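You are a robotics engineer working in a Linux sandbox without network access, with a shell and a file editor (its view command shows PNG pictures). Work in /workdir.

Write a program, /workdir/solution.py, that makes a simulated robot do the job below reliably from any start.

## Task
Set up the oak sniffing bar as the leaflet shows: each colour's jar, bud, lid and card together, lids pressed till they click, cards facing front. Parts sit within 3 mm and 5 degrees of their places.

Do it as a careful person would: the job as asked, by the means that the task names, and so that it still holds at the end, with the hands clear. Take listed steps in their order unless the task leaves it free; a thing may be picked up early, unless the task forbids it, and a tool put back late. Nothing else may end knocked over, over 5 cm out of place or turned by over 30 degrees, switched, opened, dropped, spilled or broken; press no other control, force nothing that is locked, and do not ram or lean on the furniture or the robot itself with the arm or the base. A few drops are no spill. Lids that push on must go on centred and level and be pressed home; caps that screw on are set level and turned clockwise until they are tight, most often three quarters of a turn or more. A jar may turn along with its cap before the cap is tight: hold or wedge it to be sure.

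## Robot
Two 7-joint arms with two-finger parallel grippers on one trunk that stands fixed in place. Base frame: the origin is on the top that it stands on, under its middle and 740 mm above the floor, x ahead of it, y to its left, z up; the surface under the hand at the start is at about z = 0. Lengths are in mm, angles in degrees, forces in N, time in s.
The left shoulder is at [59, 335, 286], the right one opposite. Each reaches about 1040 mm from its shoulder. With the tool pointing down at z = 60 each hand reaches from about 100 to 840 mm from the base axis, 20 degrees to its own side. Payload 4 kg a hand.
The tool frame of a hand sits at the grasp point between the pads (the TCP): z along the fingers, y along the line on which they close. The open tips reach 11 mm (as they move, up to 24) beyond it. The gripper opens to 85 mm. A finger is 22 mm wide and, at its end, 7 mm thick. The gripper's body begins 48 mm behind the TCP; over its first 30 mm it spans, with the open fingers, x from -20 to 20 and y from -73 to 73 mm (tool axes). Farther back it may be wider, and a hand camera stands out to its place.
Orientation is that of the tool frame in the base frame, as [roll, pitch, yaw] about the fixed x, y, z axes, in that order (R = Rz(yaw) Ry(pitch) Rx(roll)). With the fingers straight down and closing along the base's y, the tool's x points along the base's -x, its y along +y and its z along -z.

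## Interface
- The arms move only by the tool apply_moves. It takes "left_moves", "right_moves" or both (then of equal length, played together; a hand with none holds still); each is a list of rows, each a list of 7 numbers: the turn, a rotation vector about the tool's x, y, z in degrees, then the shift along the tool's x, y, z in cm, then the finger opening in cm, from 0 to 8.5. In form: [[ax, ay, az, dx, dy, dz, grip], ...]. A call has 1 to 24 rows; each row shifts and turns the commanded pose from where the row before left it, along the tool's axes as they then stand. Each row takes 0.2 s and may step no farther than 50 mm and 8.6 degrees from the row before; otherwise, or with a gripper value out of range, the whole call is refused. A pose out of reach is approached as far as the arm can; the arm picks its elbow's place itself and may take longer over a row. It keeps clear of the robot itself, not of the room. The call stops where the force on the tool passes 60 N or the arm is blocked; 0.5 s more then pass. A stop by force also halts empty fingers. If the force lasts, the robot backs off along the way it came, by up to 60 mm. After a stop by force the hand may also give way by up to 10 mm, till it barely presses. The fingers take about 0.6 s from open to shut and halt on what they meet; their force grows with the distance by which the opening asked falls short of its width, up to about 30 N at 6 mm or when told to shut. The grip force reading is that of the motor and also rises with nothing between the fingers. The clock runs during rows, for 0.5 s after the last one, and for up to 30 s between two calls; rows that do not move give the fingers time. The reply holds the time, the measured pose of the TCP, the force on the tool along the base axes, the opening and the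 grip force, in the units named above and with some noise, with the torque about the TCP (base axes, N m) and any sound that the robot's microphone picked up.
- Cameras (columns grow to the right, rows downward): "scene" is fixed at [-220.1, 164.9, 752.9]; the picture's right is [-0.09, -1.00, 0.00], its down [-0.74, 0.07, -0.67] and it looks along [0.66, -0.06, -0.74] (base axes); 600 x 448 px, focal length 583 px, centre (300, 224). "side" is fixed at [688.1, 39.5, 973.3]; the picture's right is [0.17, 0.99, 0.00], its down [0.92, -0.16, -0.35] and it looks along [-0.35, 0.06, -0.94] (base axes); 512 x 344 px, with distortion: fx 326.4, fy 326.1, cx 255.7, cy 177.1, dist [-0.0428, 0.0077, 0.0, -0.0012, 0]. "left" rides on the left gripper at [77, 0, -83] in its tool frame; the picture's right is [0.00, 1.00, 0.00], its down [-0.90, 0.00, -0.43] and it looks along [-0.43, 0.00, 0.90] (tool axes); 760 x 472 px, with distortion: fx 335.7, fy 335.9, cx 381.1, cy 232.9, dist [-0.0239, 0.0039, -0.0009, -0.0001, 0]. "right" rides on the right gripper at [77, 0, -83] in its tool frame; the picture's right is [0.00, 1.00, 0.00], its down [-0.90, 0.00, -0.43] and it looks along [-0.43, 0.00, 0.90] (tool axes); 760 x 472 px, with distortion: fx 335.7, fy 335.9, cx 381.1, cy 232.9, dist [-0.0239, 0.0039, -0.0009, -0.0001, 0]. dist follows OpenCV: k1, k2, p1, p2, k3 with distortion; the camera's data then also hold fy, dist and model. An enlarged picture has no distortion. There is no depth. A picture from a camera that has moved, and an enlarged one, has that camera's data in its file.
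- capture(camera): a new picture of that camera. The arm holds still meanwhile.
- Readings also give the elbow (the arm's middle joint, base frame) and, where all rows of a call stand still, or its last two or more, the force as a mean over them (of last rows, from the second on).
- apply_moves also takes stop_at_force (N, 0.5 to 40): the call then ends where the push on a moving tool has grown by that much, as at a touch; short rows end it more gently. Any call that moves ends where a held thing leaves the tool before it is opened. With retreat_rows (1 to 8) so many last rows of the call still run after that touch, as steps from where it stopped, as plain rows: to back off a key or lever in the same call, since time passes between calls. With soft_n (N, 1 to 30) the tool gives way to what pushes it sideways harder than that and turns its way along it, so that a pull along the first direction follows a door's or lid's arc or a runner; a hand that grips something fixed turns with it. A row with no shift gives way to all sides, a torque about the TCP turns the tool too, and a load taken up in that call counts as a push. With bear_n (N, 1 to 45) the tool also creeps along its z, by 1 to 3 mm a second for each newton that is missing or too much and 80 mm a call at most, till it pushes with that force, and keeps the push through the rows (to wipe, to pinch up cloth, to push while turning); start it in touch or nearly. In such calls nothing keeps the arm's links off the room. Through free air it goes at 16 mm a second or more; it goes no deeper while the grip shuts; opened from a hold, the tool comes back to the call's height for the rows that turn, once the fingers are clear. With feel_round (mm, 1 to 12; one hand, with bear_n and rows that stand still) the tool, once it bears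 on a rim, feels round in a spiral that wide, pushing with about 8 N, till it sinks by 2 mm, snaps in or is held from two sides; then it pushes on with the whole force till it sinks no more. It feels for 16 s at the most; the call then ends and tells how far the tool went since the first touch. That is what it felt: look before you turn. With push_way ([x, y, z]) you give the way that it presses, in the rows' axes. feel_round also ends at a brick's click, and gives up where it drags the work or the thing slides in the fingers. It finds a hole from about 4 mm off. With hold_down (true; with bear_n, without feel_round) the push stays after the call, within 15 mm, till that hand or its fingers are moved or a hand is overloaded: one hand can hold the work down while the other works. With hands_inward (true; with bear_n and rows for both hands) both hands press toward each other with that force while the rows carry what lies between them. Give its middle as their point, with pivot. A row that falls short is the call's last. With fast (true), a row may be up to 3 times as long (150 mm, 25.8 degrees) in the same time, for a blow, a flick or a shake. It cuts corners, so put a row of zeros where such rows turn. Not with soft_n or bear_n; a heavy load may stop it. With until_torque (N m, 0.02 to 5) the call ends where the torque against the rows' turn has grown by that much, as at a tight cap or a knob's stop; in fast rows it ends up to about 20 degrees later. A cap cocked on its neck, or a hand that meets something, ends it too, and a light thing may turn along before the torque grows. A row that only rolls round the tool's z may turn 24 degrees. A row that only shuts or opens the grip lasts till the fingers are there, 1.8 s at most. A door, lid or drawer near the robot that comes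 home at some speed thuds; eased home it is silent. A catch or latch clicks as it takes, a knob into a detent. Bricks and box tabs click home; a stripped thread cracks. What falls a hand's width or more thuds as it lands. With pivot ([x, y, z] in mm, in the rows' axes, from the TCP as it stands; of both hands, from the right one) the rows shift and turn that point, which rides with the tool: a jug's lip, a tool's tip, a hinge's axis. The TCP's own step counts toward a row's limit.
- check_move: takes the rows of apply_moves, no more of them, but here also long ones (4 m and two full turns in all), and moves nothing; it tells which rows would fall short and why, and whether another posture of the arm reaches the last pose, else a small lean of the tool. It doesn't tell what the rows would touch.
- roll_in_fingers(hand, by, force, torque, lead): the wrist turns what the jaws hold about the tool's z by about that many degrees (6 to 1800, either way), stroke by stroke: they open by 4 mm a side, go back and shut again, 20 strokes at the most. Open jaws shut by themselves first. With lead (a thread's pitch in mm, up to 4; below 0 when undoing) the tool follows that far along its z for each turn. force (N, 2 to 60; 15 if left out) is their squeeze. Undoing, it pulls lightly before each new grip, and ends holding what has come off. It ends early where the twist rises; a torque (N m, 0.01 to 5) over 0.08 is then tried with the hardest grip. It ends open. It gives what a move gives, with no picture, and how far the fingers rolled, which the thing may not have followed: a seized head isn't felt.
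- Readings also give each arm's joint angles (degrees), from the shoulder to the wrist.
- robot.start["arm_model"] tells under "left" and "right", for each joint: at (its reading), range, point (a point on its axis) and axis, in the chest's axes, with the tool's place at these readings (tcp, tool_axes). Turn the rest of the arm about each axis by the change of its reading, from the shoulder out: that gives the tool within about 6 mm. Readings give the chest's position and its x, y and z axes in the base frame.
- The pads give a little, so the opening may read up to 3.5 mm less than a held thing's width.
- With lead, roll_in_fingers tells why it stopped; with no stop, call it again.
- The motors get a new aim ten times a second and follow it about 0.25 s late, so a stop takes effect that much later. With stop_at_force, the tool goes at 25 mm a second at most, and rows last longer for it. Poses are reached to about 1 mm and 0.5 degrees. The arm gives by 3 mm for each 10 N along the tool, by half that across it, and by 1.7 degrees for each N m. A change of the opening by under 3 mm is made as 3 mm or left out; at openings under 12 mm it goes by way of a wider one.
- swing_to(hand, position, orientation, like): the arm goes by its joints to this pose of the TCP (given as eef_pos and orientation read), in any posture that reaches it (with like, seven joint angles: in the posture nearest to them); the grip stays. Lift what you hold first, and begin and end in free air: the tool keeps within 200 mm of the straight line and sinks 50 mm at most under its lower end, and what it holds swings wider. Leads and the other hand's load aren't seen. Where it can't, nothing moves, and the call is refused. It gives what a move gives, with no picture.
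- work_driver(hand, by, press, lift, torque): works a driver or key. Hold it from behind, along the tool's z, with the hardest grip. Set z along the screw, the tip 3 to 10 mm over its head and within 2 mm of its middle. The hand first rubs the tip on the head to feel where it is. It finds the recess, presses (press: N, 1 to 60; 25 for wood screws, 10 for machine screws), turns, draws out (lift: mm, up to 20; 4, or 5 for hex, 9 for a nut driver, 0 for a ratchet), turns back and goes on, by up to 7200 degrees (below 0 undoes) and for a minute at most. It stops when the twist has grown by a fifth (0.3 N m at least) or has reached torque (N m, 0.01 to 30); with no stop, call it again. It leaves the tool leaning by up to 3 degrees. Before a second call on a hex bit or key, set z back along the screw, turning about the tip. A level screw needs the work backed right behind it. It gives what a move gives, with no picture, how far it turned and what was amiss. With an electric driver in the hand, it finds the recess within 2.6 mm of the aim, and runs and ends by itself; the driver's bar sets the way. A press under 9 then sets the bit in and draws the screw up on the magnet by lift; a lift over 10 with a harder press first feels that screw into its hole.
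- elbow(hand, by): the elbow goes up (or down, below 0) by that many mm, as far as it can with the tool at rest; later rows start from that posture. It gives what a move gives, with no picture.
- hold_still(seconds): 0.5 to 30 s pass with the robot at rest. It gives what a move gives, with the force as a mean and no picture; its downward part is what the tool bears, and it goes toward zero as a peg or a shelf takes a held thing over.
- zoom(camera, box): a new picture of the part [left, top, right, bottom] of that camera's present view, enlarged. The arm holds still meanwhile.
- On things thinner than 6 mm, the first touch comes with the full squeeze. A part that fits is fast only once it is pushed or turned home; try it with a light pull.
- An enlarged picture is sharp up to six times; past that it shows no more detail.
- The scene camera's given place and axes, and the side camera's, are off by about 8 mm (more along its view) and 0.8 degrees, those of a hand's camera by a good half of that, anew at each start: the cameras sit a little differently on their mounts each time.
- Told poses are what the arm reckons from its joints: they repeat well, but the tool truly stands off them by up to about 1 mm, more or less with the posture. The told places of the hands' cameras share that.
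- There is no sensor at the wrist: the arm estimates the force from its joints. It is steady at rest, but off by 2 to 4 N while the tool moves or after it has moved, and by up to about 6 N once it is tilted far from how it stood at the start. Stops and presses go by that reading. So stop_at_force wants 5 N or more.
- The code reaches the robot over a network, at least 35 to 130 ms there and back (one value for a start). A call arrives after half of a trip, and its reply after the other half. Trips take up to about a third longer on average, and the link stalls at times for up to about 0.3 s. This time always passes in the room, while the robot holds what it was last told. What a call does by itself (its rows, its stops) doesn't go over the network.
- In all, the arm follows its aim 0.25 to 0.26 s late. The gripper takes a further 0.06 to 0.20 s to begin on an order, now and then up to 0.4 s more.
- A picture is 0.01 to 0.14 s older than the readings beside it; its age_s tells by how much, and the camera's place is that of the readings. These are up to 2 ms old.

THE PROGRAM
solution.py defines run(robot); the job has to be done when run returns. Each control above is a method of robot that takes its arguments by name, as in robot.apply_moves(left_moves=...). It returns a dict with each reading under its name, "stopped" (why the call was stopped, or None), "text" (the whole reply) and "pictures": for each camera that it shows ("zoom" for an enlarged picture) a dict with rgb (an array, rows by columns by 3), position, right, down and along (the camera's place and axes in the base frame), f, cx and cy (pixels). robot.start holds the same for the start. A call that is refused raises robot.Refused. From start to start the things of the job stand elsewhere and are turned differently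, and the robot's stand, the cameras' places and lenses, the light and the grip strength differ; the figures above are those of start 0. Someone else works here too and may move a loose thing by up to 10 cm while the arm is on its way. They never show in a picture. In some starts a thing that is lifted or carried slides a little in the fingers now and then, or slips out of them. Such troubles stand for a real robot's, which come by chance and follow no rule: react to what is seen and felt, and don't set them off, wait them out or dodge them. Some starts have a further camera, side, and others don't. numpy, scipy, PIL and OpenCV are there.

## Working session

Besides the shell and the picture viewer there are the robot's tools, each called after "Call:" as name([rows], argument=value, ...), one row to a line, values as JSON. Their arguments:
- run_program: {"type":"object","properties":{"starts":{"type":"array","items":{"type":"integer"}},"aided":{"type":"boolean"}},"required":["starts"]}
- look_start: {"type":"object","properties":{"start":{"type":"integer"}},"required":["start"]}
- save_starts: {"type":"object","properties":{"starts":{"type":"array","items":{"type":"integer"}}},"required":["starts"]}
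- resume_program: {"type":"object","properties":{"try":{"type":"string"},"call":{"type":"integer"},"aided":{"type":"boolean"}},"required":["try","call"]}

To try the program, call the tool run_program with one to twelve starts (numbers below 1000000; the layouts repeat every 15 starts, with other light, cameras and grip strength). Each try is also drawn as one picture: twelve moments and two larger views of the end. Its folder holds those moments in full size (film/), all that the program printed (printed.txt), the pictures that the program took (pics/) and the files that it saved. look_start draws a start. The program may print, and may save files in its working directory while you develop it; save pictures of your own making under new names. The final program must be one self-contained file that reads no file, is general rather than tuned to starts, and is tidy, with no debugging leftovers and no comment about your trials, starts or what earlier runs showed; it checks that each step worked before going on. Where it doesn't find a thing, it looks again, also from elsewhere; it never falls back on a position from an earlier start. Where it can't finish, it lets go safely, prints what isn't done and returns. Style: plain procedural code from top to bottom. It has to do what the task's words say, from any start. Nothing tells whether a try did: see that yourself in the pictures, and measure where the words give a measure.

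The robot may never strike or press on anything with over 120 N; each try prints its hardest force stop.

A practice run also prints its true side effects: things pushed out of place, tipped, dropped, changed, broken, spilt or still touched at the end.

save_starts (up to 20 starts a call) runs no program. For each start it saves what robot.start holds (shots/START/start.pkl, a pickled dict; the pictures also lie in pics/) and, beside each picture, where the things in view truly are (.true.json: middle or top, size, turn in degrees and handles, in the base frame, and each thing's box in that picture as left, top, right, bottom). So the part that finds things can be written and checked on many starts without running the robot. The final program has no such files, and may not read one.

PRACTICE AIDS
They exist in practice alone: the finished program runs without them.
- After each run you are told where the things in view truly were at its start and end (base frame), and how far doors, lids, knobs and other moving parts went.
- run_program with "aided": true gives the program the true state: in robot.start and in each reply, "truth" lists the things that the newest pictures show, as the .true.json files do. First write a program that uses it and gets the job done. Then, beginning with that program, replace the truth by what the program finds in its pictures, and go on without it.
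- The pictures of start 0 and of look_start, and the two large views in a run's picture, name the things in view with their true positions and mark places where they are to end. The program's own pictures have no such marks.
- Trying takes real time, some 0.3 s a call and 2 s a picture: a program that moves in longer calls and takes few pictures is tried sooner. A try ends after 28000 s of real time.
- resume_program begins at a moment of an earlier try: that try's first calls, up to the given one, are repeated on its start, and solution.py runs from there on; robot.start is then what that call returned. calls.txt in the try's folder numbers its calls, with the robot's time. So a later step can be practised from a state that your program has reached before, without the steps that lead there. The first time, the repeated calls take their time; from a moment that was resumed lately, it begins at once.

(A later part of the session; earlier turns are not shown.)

View /workdir/dev/m1.png

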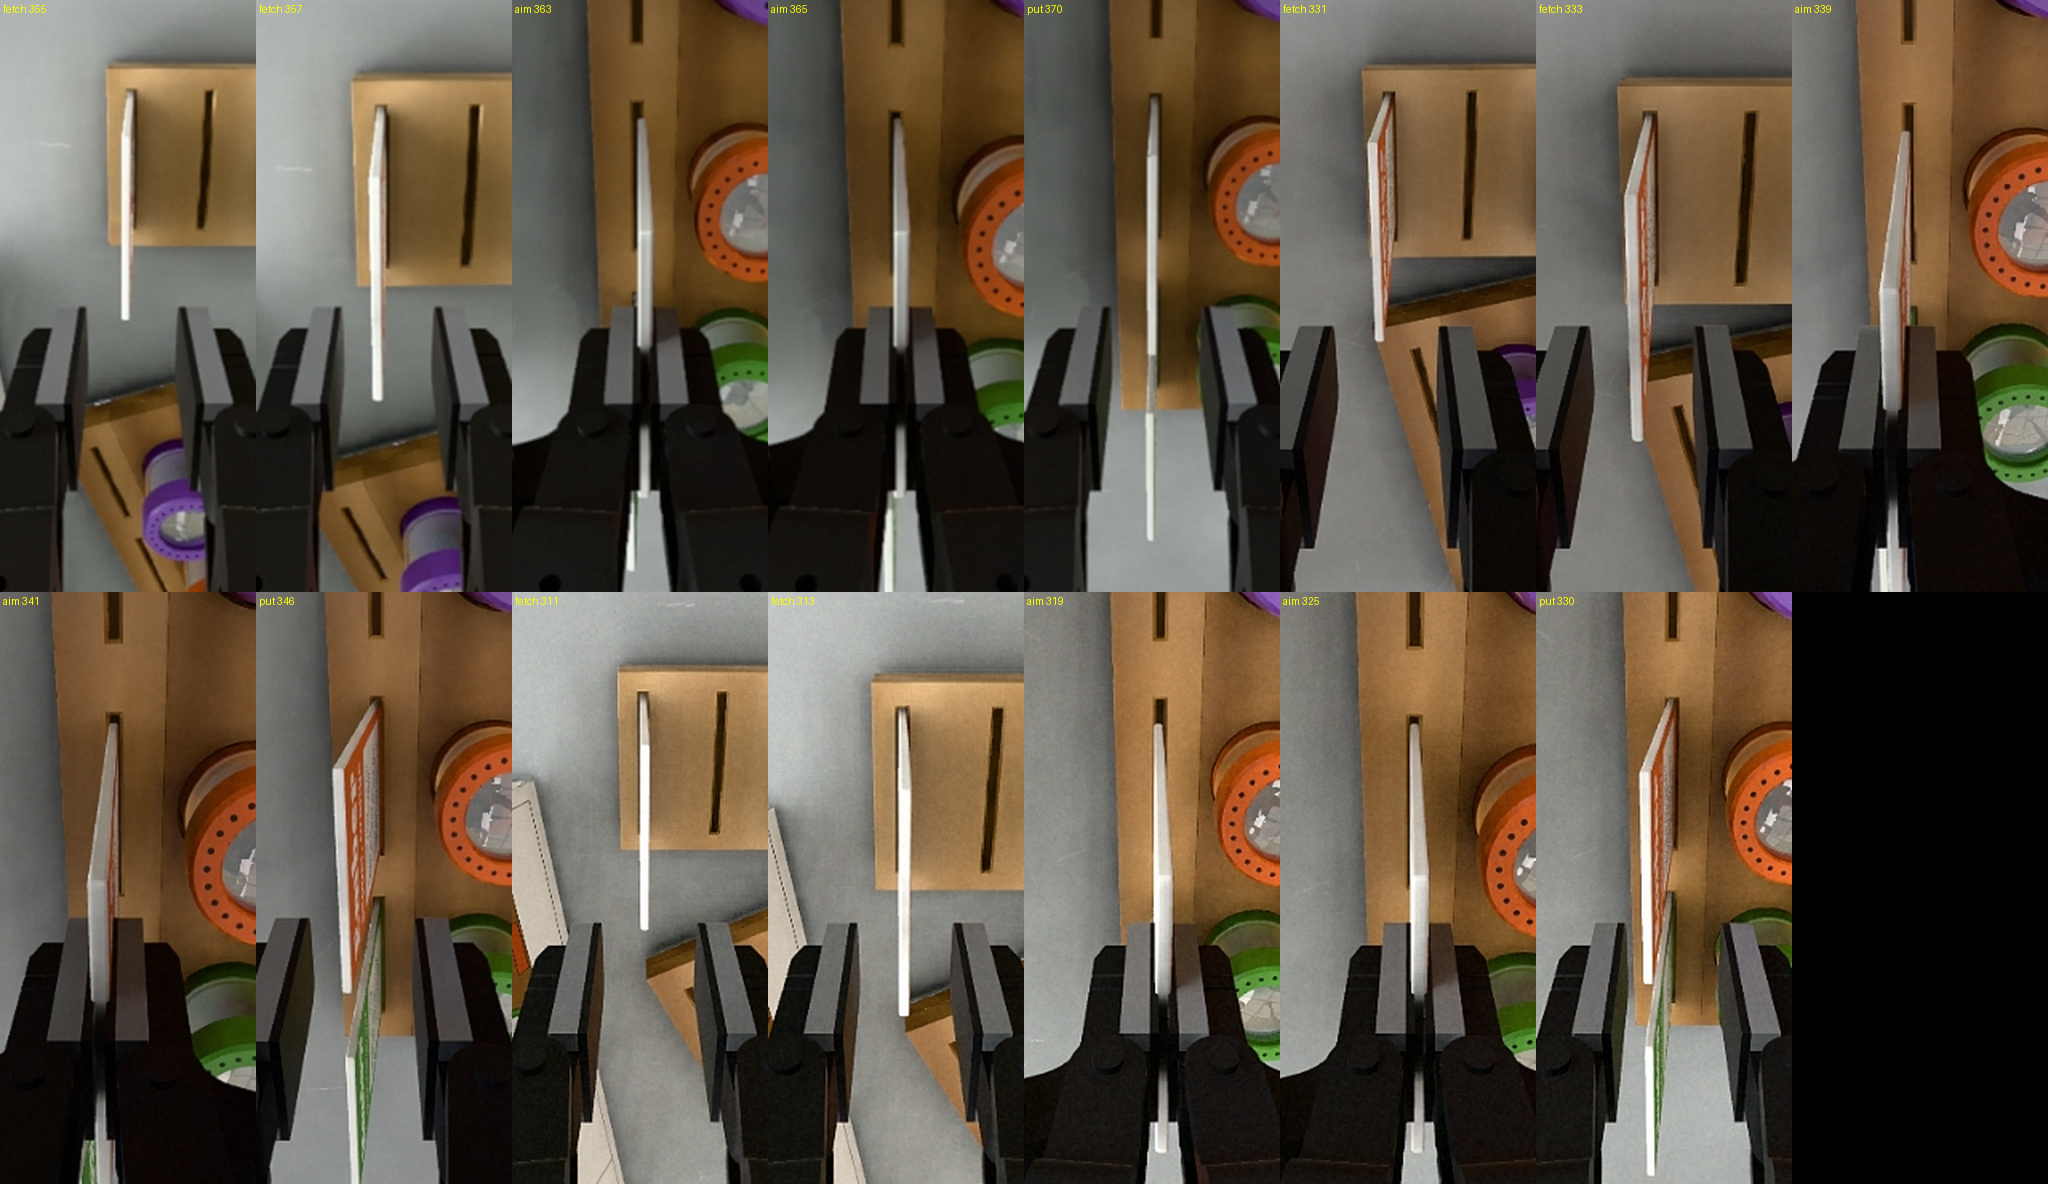

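View /workdir/dev/m2.png

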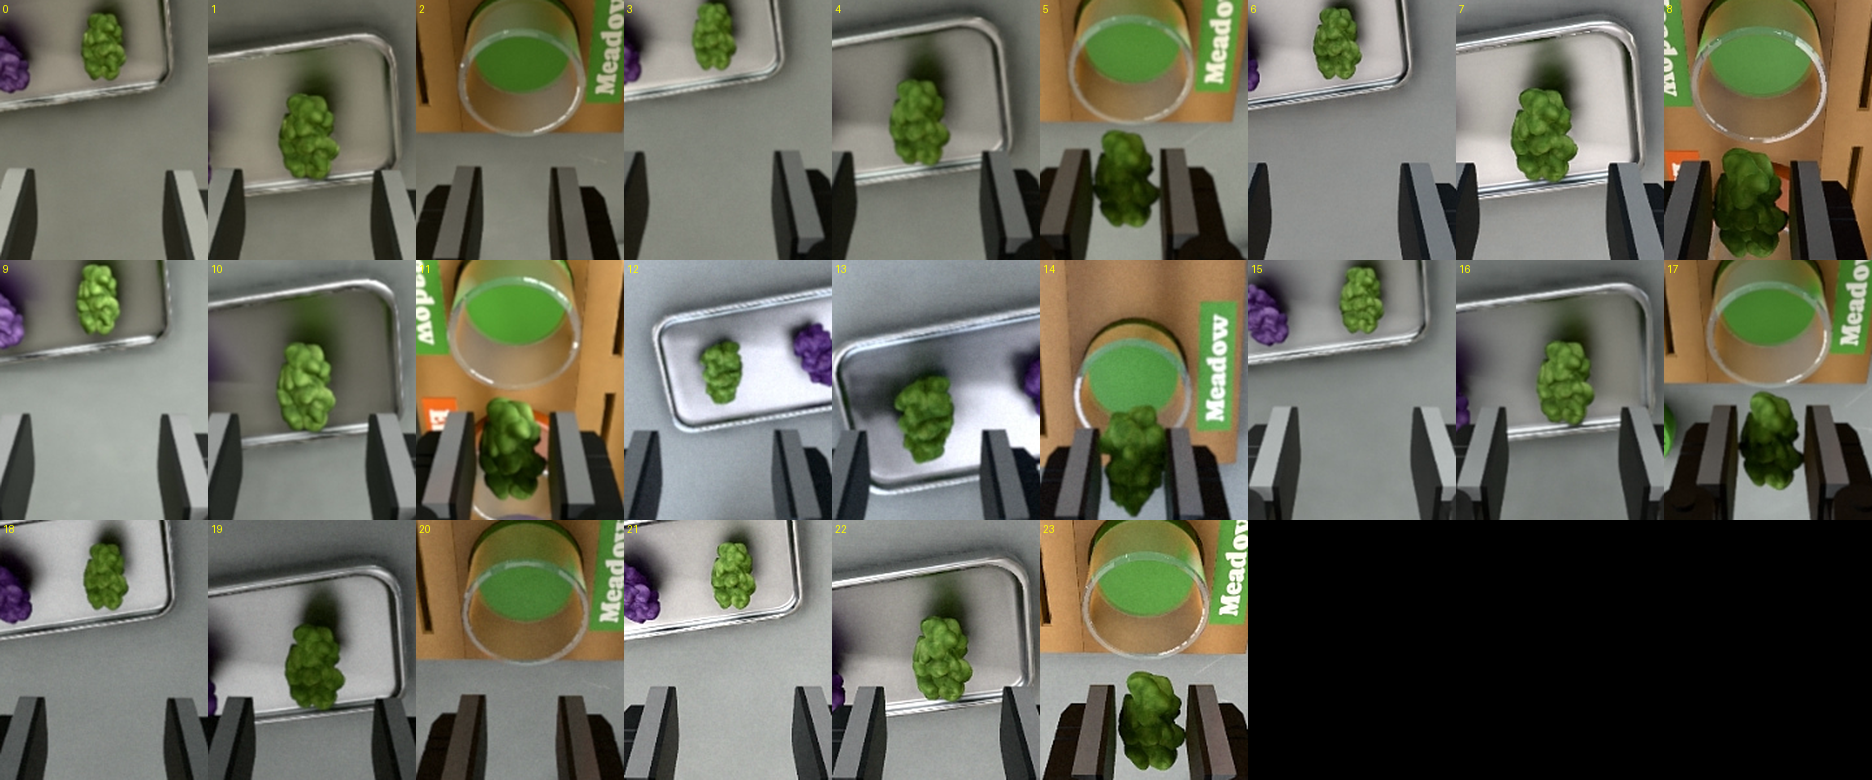

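```bash
cd /workdir/dev && ls -la && cat p1_head.py p2_move.py
```

```text
total 3852
drwxr-xr-x 2 agent agent    4096 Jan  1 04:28 .
drwxr-xr-x 7 agent agent    4096 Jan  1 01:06 ..
-rw-r--r-- 1 agent agent    5026 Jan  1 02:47 base0.py
-rw-r--r-- 1 agent agent    2836 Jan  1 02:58 c1.py
-rw-r--r-- 1 agent agent    2121 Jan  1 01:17 cam.py
-rw-r--r-- 1 agent agent     320 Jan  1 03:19 consts.txt
-rw-r--r-- 1 agent agent     806 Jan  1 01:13 e1.py
-rw-r--r-- 1 agent agent    1788 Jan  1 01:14 e2.py
-rw-r--r-- 1 agent agent    1568 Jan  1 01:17 e3.py
-rw-r--r-- 1 agent agent    3901 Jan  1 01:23 e4.py
-rw-r--r-- 1 agent agent     607 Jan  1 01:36 e5.py
-rw-r--r-- 1 agent agent    1372 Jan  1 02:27 e6.py
-rw-r--r-- 1 agent agent    1367 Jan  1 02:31 e7.py
-rw-r--r-- 1 agent agent    1636 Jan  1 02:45 e8.py
-rw-r--r-- 1 agent agent     848 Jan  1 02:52 e9.py
-rw-r--r-- 1 agent agent     911 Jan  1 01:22 geo1.pkl
-rw-r--r-- 1 agent agent    3061 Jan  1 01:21 geo1.py
-rw-r--r-- 1 agent agent     378 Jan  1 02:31 go.py
-rw-r--r-- 1 agent agent    1586 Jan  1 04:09 hook.py
-rw-r--r-- 1 agent agent    1743 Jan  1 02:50 lay.py
-rw-r--r-- 1 agent agent 2237080 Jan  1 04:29 m1.png
-rw-r--r-- 1 agent agent 1544557 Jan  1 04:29 m2.png
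-rw-r--r-- 1 agent agent     130 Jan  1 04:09 mk.sh
-rw-r--r-- 1 agent agent     764 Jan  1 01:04 mont.py
-rw-r--r-- 1 agent agent     678 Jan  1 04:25 off.py
-rw-r--r-- 1 agent agent    4184 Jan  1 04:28 p1_head.py
-rw-r--r-- 1 agent agent    9526 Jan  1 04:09 p2_move.py
-rw-r--r-- 1 agent agent    1919 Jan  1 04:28 p3a_view.py
-rw-r--r-- 1 agent agent    5550 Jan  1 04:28 p3b_find.py
-rw-r--r-- 1 agent agent    5619 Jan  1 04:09 p4_steps.py
-rw-r--r-- 1 agent agent     314 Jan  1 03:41 restore.py
-rw-r--r-- 1 agent agent    2348 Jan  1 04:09 stub.py
-rw-r--r-- 1 agent agent     130 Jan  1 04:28 sub.py
-rw-r--r-- 1 agent agent     741 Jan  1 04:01 x1.py
"""Sets up the oak sniffing bar in the leaflet's order: jars, buds, lids, cards.

Lengths are in mm and angles in degrees. A pose is [x, y, z, yaw, pitch, roll] in the base frame.
A thing's pose is that of the middle of its underside; its front faces its own -y.
A hand's pose is that of its TCP, with z up along the wrist, y along the closing line and the camera towards -x.
"""
from types import SimpleNamespace

import cv2
import numpy as np
from scipy.optimize import least_squares
from scipy.spatial.transform import Rotation

COLOURS = ("green", "orange", "purple")
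SIDE = {"left": 1, "right": -1}
HAND_TO_TOOL = np.diag([-1.0, 1.0, -1.0])
SHOULDER_X, SHOULDER_Y, WRIST_LENGTH = 60, 330, 309

BAR_TOP, STATION_PITCH = 26, 96
SEATS = {"jar": (-8, 15), "bud": (-8, 35), "lid": (-8, 61), "card": (42, 15)}
HOLDER_SLOTS = (-38, 0, 38)
ROUND = ("jar", "lid")
WIDTH = {"jar": 50, "bud": 21, "lid": 56, "card": 3}
HEIGHT = {"jar": 52, "bud": 19, "lid": 16, "card": 115}
TIP_HEIGHT = {"jar": 25, "bud": 6, "lid": 3, "card": 88}
OPENINGS = {"jar": (68, 0), "bud": (34, 20.4), "lid": (72, 0), "card": (22, 0)}
ENTRY = {"jar": 11, "bud": 32, "lid": 6, "card": 11}

# Solids: pose of the middle, half sizes, and the radius by which the outline is rounded outwards.
SHAPES = {
    "jar": [((0, 0, 26, 0, 0, 0), (0, 0, 26), 25)],
    "bud": [((0, 0, 10, 0, 0, 0), (6, 0, 10), 11)],
    "lid": [((0, 0, 8, 0, 0, 0), (0, 0, 8), 28)],
    "card": [((0, 0, 58, 0, 0, 0), (35, 3, 58), 0)],
    "bar": [((0, 0, 13, 0, 0, 0), (150, 62, 14), 0)],
    "holder": [((0, 0, 13, 0, 0, 0), (46, 50, 13), 0)],
    "leaflet": [((0, -29, 133, 0, 0, -27), (210, 4, 149), 8), ((0, 67, 133, 0, 0, 12.5), (210, 4, 136), 8),
                ((0, 20, 50, 0, 0, 0), (210, 70, 50), 0)],
    "robot": [((0, 0, 30, 0, 0, 0), (0, 0, 30), 50), ((-20, 0, 80, 0, 0, 0), (90, 28, 32), 0),
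              ((-70, 0, 405, 0, -15, 0), (0, 0, 320), 24),
              ((60, 330, 170, 0, 0, 0), (0, 0, 170), 52), ((60, -330, 170, 0, 0, 0), (0, 0, 170), 52)],
}

# Tints: range of hue, range of saturation, least brightness, and the mix of red, green and blue that marks an edge.
TINTS = {
    "green": ((67, 143), (0.25, 2), 0.12, (-1, 1.3, -0.3)),
    "orange": ((-9, 26), (0.45, 2), 0.12, (1, -1, 0)),
    "purple": ((240, 296), (0.25, 2), 0.12, (0.2, -1.2, 1)),
    "oak": ((25, 41), (0.42, 2), 0.12, (1, 0, -1)),
    "amber": ((12, 40), (0.6, 2), 0.12, (1, 0, -1)),
    "grey": ((-9, 369), (-1, 0.15), 0.35, (0, 0, 1)),
}

# The grid and the turns on which the search for a thing begins.
SEARCH = {"bar": (9, range(0, 360, 6)), "leaflet": (12, range(0, 360, 6)), "holder": (8, range(0, 360, 12)),
          "jar": (5, range(1)), "lid": (4, range(1)), "bud": (3, range(0, 180, 20)), "card": (4, range(0, 360, 6))}

S = SimpleNamespace()


class Trouble(Exception):
    """A step did not work out."""


# ---------------------------------------------------------------- geometry

def pose(*values):
    return np.array(list(values) + [0] * (6 - len(values)), float)


def axes(p):
    return Rotation.from_euler("ZYX", p[3:], degrees=True).as_matrix()


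def pose_of(position, rotation):
    return np.r_[position, Rotation.from_matrix(rotation).as_euler("ZYX", degrees=True)]


def to_world(p, points):
    return np.asarray(points, float) @ axes(p).T + p[:3]


def to_local(p, points):
    return (np.asarray(points, float) - p[:3]) @ axes(p)


def compose(p, q):
    return pose_of(to_world(p, q[:3]), axes(p) @ axes(q))


def inverse(p):
    return pose_of(to_local(p, [0, 0, 0]), axes(p).T)


def raised(p, height):
    return p + pose(0, 0, height)


def wrap(angle):
    return (angle + 180) % 360 - 180


def lattice(xs, ys, zs):
    return np.stack(np.meshgrid(xs, ys, zs, indexing="ij"), -1).reshape(-1, 3).astype(float)


def circle(radius, z, count=24):
    a = np.arange(count) * 2 * np.pi / count
    return np.c_[radius * np.cos(a), radius * np.sin(a), np.full(count, z)]


def station(colour):
    return (COLOURS.index(colour) - 1) * STATION_PITCH


def seat(kind, colour):
    """Where a part belongs, by the bar's latest pose."""
    return compose(S.places["bar", None], pose(station(colour), *SEATS[kind]))


# ---------------------------------------------------------------- moving

def command(name, **arguments):
    try:
        reply = getattr(S.robot, name)(**arguments)
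    except S.robot.Refused as refusal:
        raise Trouble(f"{name} was refused: {refusal}")
    if "left_eef_pos" in reply:
        S.readings = reply
    return reply


def reading(hand, name):
    return S.readings[f"{hand}_{name}"]


def hand_pose(hand):
    tool = Rotation.from_euler("xyz", reading(hand, "orientation"), degrees=True).as_matrix()
    return pose_of(reading(hand, "eef_pos"), tool @ HAND_TO_TOOL)


def between(start, goals, step, turn):
    """Poses from start through the goals, no farther apart than step and turn."""
    poses = [start]
    for goal in goals:
        change = goal - poses[-1]
        count = int(max(np.linalg.norm(change[:3]) / step, np.abs(change[3:]).sum() / turn)) + 1
        poses += list(np.linspace(poses[-1], goal, count + 1)[1:])
    return poses


def rows_along(hand, goals, step, turn):
    poses = between(hand_pose(hand), goals, step, turn)
    rows = []
    for a, b in zip(poses, poses[1:]):
        tool = axes(a) @ HAND_TO_TOOL
        spin = Rotation.from_matrix(tool.T @ axes(b) @ HAND_TO_TOOL).as_rotvec(degrees=True)
        rows.append(np.r_[spin, (b - a)[:3] @ tool / 10, S.opening[hand] / 10].tolist())
    return rows


def play(hand, rows, **options):
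    for first in range(0, len(rows), 24):
        reply = command("apply_moves", **{hand + "_moves": rows[first:first + 24]}, **options)
        if reply["stopped"]:
            break
    return reply


def still(hand, count=1, **options):
    return play(hand, [[0, 0, 0, 0, 0, 0, S.opening[hand] / 10]] * count, **options)


def set_opening(hand, opening):
    S.opening[hand] = opening
    still(hand, 2)


def shift(hand, goal, step=30, **options):
    """A straight move that turns the hand the short way round."""
    now = hand_pose(hand)
    goal = pose(*goal[:3], now[3] + wrap(goal[3] - now[3]), *goal[4:])
    return play(hand, rows_along(hand, [goal], step, 6), **options)


def lift(hand, height, step=20):
    goal = raised(hand_pose(hand), height)
    if shift(hand, goal, step)["stopped"] and (S.load[hand] or shift(hand, goal, step)["stopped"]):
        raise Trouble("the hand lost its load or was stopped on its way up")


def lower(hand, z, force, step=4):
    """Goes straight down to z or to a touch; tells how far above z the hand stays."""
    now = hand_pose(hand)
    shift(hand, raised(now, z - now[2]), step, stop_at_force=force)
    return hand_pose(hand)[2] - z


def settle(hand, goal, point=(0, 0, 0), within=0.5):
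    """Moves to a nearby pose until the given point of the hand is within so much of its place."""
    for _ in range(5):
        error = to_world(hand_pose(hand), point) - to_world(goal, point)
        if np.hypot(*error[:2]) < within and abs(error[2]) < 2 and abs(wrap(hand_pose(hand)[3] - goal[3])) < 0.5:
            return
        shift(hand, goal, 10)


# ---------------------------------------------------------------- keeping clear

def finger_reach(opening):
    """How far the fingertips reach below the TCP."""
    return np.sqrt(57 ** 2 - (opening / 2 - 6.3) ** 2) - 33


def hand_points(opening):
    """Points on the outside of the fingers, the gripper, its camera and the wrist."""
    tip, half = -finger_reach(opening), opening / 2
    outline = [(11, half, tip), (11, half + 7, tip), (11, half + 14, tip + 14), (14, half + 19, tip + 30),
               (18, half + 26, tip + 46), (20, 56 + opening / 5, 48), (20, 56 + opening / 5, 70)]
    parts = [lattice((-x, 0, x), (-y, y), [z]) for x, y, z in outline]
    parts += [lattice((-20, 20), (-30, 0, 30), [50]), lattice((-102, -80, -58), (-25, 0, 25), (60, 90, 125)),
              lattice([68], (-30, 0, 30), (90, 120, 150))]
    return np.vstack(parts + [circle(50, z, 12) for z in range(80, 340, 32)])


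def load_points(hand):
    """Points on what the hand holds, in the hand's frame."""
    if S.load[hand] is None:
        return np.zeros((0, 3))
    kind, grasp = S.load[hand]
    middle, half, radius = SHAPES[kind][0]
    core = lattice(*[np.unique([-h, 0, h]) for h in half]) + middle[:3]
    return to_world(grasp, (core[:, None] + circle(radius, 0, 8)).reshape(-1, 3))


def solids(ignore=()):
    things = {**S.places, **{part: seat(*part) for part in S.done}, ("robot", None): pose()}
    return [(compose(place, pose(*middle)), half, radius) for name, place in things.items() if name not in ignore
            for middle, half, radius in SHAPES[name[0]]]


def clearance(poses, points, obstacles):
    cloud = np.vstack([to_world(p, points) for p in poses])
    least = np.inf
    for middle, half, radius in obstacles:
        out = np.maximum(np.abs(to_local(middle, cloud)) - half, 0)
        least = min(least, np.hypot(np.maximum(np.hypot(out[:, 0], out[:, 1]) - radius, 0), out[:, 2]).min())
    return least


def polar(hand, point):
    """Distance and bearing from the hand's shoulder."""
    x, y = point[0] - SHOULDER_X, point[1] - SIDE[hand] * SHOULDER_Y
    return np.array([np.hypot(x, y), np.degrees(np.arctan2(y, x))])


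def wrist_polar(hand, p):
    return polar(hand, to_world(p, (0, 0, WRIST_LENGTH)))


def unwrapped(hand, goal):
    """The goal with its yaw on the turn that keeps the arm's last joint in range, and that joint's angle there."""
    now = hand_pose(hand)
    swing = wrist_polar(hand, goal)[1] - wrist_polar(hand, now)[1]
    neutral = now[3] + swing + SIDE[hand] * reading(hand, "joint angles")[6]
    twist = wrap(goal[3] - neutral)
    return pose(*goal[:3], neutral + twist, *goal[4:]), abs(twist)


def route(hand, goal, below=0):
    """Poses that lead up, round the shoulder and down to the goal, or None. The arm must also reach below it."""
    now, goal = hand_pose(hand), unwrapped(hand, goal)[0]
    points = np.vstack([hand_points(S.opening[hand]), load_points(hand)])
    lowest = 88 - min((points @ axes(p)[2]).min() for p in (now, goal))
    sweep = np.linspace(now, goal, 7)
    distance, bearing = np.linspace(polar(hand, now), polar(hand, goal), 7).T
    arc = sweep.copy()
    arc[:, 0] = SHOULDER_X + distance * np.cos(np.radians(bearing))
    arc[:, 1] = SIDE[hand] * SHOULDER_Y + distance * np.sin(np.radians(bearing))
    obstacles, tries = solids(), 0
    margin = min(18, clearance([raised(p, max(lowest - p[2], 0)) for p in (now, goal)], points, obstacles) - 1)
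    for floor in lowest + np.array([0, 25, 50, 90, 140, 210]):
        for way in (sweep.copy(), arc.copy()):
            way[:, 2] = np.maximum(way[:, 2], floor)
            if clearance(between(way[0], way[1:], 15, 10), points, obstacles) < max(margin, 4):
                continue
            rows = rows_along(hand, [*way, goal, raised(goal, -below)], 400, 90)
            if "short" not in command("check_move", **{hand + "_moves": rows})["text"]:
                return [*way, goal]
            tries += 1
            if tries == 4:
                return None
    return None


def follow(hand, way):
    reply = play(hand, rows_along(hand, way + way[-1:], 40, 8))
    if reply["stopped"]:
        raise Trouble(reply["stopped"])
    now = hand_pose(hand)
    if np.linalg.norm(now[:3] - way[-1][:3]) > 12 or abs(wrap(now[3] - way[-1][3])) > 4:
        raise Trouble("the arm fell short of its goal")


def travel(hand, goal):
    """Takes the hand to the goal if there is a clear way; tells whether it did."""
    use(hand)
    way = route(hand, goal)
    if way:
        follow(hand, way)
    return bool(way)


def unwind(hand):
    """Brings a raised arm into its elbow-up posture in front of its shoulder."""
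    command("swing_to", hand=hand, position=[400, SIDE[hand] * SHOULDER_Y, 430], orientation=[180, 0, 0],
            like=[0, 10, 0, 70, 0, 100, 0])


def park(hand):
    way = route(hand, pose(230, SIDE[hand] * 590, 450, 180 + SIDE[hand] * 57))
    if not way:
        lift(hand, 430 - hand_pose(hand)[2], 40)
        unwind(hand)
        way = route(hand, pose(230, SIDE[hand] * 590, 450, 180 + SIDE[hand] * 57))
    if way:
        follow(hand, way)


def use(hand):
    """One arm works at a time; the other waits at its side."""
    if S.active != hand:
        park(S.active)
        S.active = hand


def approach(options, opening, above, ignore, hands=None):
    """Takes a hand to so much above the best of the poses that it can reach; tells the hand and that pose."""
    points, obstacles = hand_points(opening), solids(ignore)
    hands = hands or sorted(SIDE, key=lambda hand: hand != S.active)
    ranked = []
    for option in options:
        room = clearance([raised(option, z) for z in np.linspace(0, above, 6)], points, obstacles)
        for hand in hands:
            if room > 3 and 248 < wrist_polar(hand, option)[0] < 700:
                strain = max(unwrapped(hand, option)[1] - 100, 0) / 8 + abs(option[4]) / 2
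                ranked.append((strain + 60 / min(room, 20) + 6 * (hand != S.active), hand, option))
    ranked.sort(key=lambda entry: entry[0])
    for first in range(0, min(len(ranked), 90), 10):
        for _, hand, option in sorted(ranked[first:first + 10], key=lambda entry: entry[1] != ranked[first][1]):
            use(hand)
            if S.load[hand] is None:
                S.opening[hand] = opening
            way = route(hand, raised(option, above), above)
            if way:
                follow(hand, way)
                return hand, option
    raise Trouble("no hand finds a clear way there")
```

```bash
cd /workdir/dev && cat p3a_view.py p3b_find.py
```

```text
# ---------------------------------------------------------------- pictures

def band(values, low, high, blur):
    return np.clip(np.minimum(values - low, high - values) / (2 * blur) + 0.5, 0, 1)


def balanced(rgb):
    """The picture divided by the colour of its grey surfaces."""
    for limit in (0.3, 0.15, 0.1):
        few = rgb[::4, ::4].reshape(-1, 3)
        value = few.max(1)
        grey = (np.ptp(few, axis=1) < limit * value) & (value > 0.4 * np.percentile(value, 90))
        if grey.any():
            rgb = rgb / np.median(few[grey], axis=0)
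    return rgb


def tint_maps(rgb):
    """How much each pixel looks like each of the tints."""
    hue, saturation, value = cv2.split(cv2.cvtColor(cv2.GaussianBlur(rgb, (0, 0), 0.8), cv2.COLOR_RGB2HSV))
    return np.dstack([band(hue, *hues, 2) * band(saturation, *saturations, 0.07) * band(value, least, 99, 0.04)
                      for hues, saturations, least, _ in TINTS.values()])


def view_of(picture, hand):
    """A picture without distortion, with its camera as it was told."""
    lens = np.array([[picture["f"], 0, picture["cx"] - 0.5], [0, picture.get("fy", picture["f"]), picture["cy"] - 0.5],
                     [0, 0, 1]])
    rgb = picture["rgb"]
    if "dist" in picture:
        rgb = cv2.undistort(rgb, lens, np.array(picture["dist"]))
    rgb = balanced(rgb.astype(np.float32))
    told = pose_of(picture["position"], np.array([picture["right"], picture["down"], picture["along"]]).T)
    return SimpleNamespace(rgb=rgb, tints=tint_maps(rgb), lens=lens, told=told, hand=hand)


def camera(view):
    return compose(view.told, S.mount[view.hand])


def pixels(view, local):
    """Where points of the camera's frame lie in the picture."""
    return local[..., :2] / np.maximum(local[..., 2:], 1) * view.lens[[0, 1], [0, 1]] + view.lens[:2, 2]


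def project(view, points):
    return pixels(view, to_local(camera(view), points))


# ---------------------------------------------------------------- finding things

def frame(x, y, z, half_x, half_y, step):
    """Points round a level rectangle."""
    xs, ys = (np.linspace(-half, half, int(2 * half / step) + 2) for half in (half_x, half_y))
    return np.vstack([lattice(xs, (-half_y, half_y), [z]), lattice((-half_x, half_x), ys[1:-1], [z])]) + (x, y, 0)


def on_leaflet(points):
    """Points of the leaflet's sloping face, from their places across and up the sheet."""
    return to_world(pose(0, -96.5, 0, 0, 0, 63), points)


def pattern(kind, colour):
    """Groups of points on and round a thing, each with a tint that speaks for it or against it, and a weight."""
    if kind == "bar":
        return [(frame(station(c), -49, 27, 31, 6.5, 14), c, 0.17) for c in COLOURS] + [
            (lattice(np.linspace(-143, 143, 7), (-30, 12, 55), [26]), "oak", 0.5), (frame(0, 0, 13, 170, 82, 50), "oak", -0.5)]
    if kind == "leaflet":
        drawings = np.linspace((-178, 206, 0), (-114, 192, 0), 6), np.linspace((-75, 68, 0), (25, 38, 0), 6)
        paper = lattice(np.linspace(-190, 190, 9), (18, 150), [0]), lattice((-105, 200), (50, 90), [0])
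        return [(on_leaflet(frame(126, 68, 0, 62, 21, 21)), "amber", 0.4), (on_leaflet(np.vstack(drawings)), "amber", 0.4),
                (on_leaflet(lattice((-52, -42), (108, 120), [0])), "green", 0.1),
                (on_leaflet(lattice((14, 26), (80, 92), [0])), "purple", 0.1), (on_leaflet(np.vstack(paper)), "oak", -1)]
    if kind == "holder":
        around = frame(0, 0, 13, 62, 66, 20)
        return [(frame(0, 0, 26, 42, 46, 15), "oak", 0.7), (around, "oak", -0.7), (around, "grey", 0.3)]
    if kind == "jar":
        return [(np.vstack([circle(6, 12, 4), circle(20, 12, 12)]), colour, 1), (circle(38, 14), colour, -1)]
    if kind == "lid":
        return [(np.vstack([circle(19, 14, 12), circle(25.5, 14, 12)]), colour, 1),
                (circle(6, 13, 6), colour, -0.5), (circle(35, 9), colour, -0.7)]
    if kind == "bud":
        tint = "amber" if colour == "orange" else colour
        inner, outer = circle(1, 10, 16) * (13.5, 8, 1), circle(1, 10, 24) * (20, 14, 1)
        return [(np.vstack([inner * (0.4, 0.4, 1), inner]), tint, 1), (outer, tint, -0.6),
                (circle(27, 10), tint, -0.4), (circle(30, 10), "oak", -0.3)]
    return [(lattice(np.linspace(-32, 32, 9), [-1.4], (90, 112)), colour, 0.6),
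            (lattice((-32.5, 32.5), [-1.4], np.linspace(70, 110, 5)), colour, 0.4),
            (lattice(np.linspace(-32, 32, 9), [-1.4], [122]), colour, -0.6),
            (lattice((-39, 39), [-1.4], np.linspace(70, 110, 5)), colour, -0.6)]


def unhidden(view, ignore):
    """The view's tints, blank where other known things lie."""
    tints = view.tints.copy()
    for middle, half, radius in solids(ignore):
        corners = lattice(*[(-h, h) for h in half])[:, None] + circle(radius + 3, 0, 8)
        outline = project(view, to_world(middle, corners.reshape(-1, 3))).clip(-9000, 9000).astype(np.int32)
        blank = cv2.fillConvexPoly(np.zeros(tints.shape[:2], np.uint8), cv2.convexHull(outline), 1)
        tints[blank > 0] = 0
    return tints


def scores(view, tints, groups, places):
    """How well each of many level places [x, y, z, yaw] agrees with the view; 1 is the best."""
    eye, total = camera(view), 0
    cos, sin = np.cos(np.radians(places[:, 3:])), np.sin(np.radians(places[:, 3:]))
    for points, tint, weight in groups:
        x, y, z = points.T
        world = np.dstack([x * cos - y * sin, x * sin + y * cos, z + 0 * cos]) + places[:, None, :3]
        uv = pixels(view, to_local(eye, world)).astype(np.float32)
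        total = total + weight * cv2.remap(tints[..., list(TINTS).index(tint)], uv, None, cv2.INTER_LINEAR).mean(1)
    return total


def locate(view, kind, colour, z, ignore, near=None):
    """The best score for a thing in the view, and its pose there."""
    groups, tints, eye = pattern(kind, colour), unhidden(view, ignore), camera(view)
    step, turns = SEARCH[kind]
    guesses = []
    for points, tint, _ in groups[:3 if kind == "bar" else 1]:
        rows, columns = np.nonzero(tints[::2, ::2, list(TINTS).index(tint)] > 0.5)
        rays = np.c_[2 * columns, 2 * rows, np.ones(len(rows))] @ np.linalg.inv(view.lens).T @ axes(eye).T
        spots = eye[:3] + rays * (z + points[0, 2] - eye[2]) / np.minimum(rays[:, 2:], -0.01)
        spots = np.unique(np.round(spots[:, :2] / step), axis=0) * step
        for yaw in turns:
            middles = spots - to_world(pose(0, 0, 0, yaw), points[0])[:2]
            guesses.append(np.c_[middles, np.tile((z, yaw), (len(middles), 1))])
    places = np.vstack(guesses)
    centre, reach = ((300, 0), 750) if near is None else (near[:2], 130)
    places = places[np.linalg.norm(places[:, :2] - centre, axis=1) < reach]
    if kind == "card":
        bearing = np.degrees(np.arctan2(eye[1] - places[:, 1], eye[0] - places[:, 0]))
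        places = places[np.abs(wrap(bearing - places[:, 3] + 90)) < 70]
    if not len(places):
        return 0, None
    moves = lattice(*[(-1, 0, 1)] * 3) @ [[step, 0, 0, 0], [0, step, 0, 0], [0, 0, 0, turns.step * (len(turns) > 1)]]
    for shrink in (2, 3, 5, 8, 14, 0):
        values = np.concatenate([scores(view, tints, groups, part) for part in np.array_split(places, len(places) // 9000 + 1)])
        places = places[np.argsort(-values)[:40]]
        if shrink:
            places = np.unique((places[:, None] + moves / shrink).reshape(-1, 4), axis=0)
    return values.max(), pose(*places[0])
```

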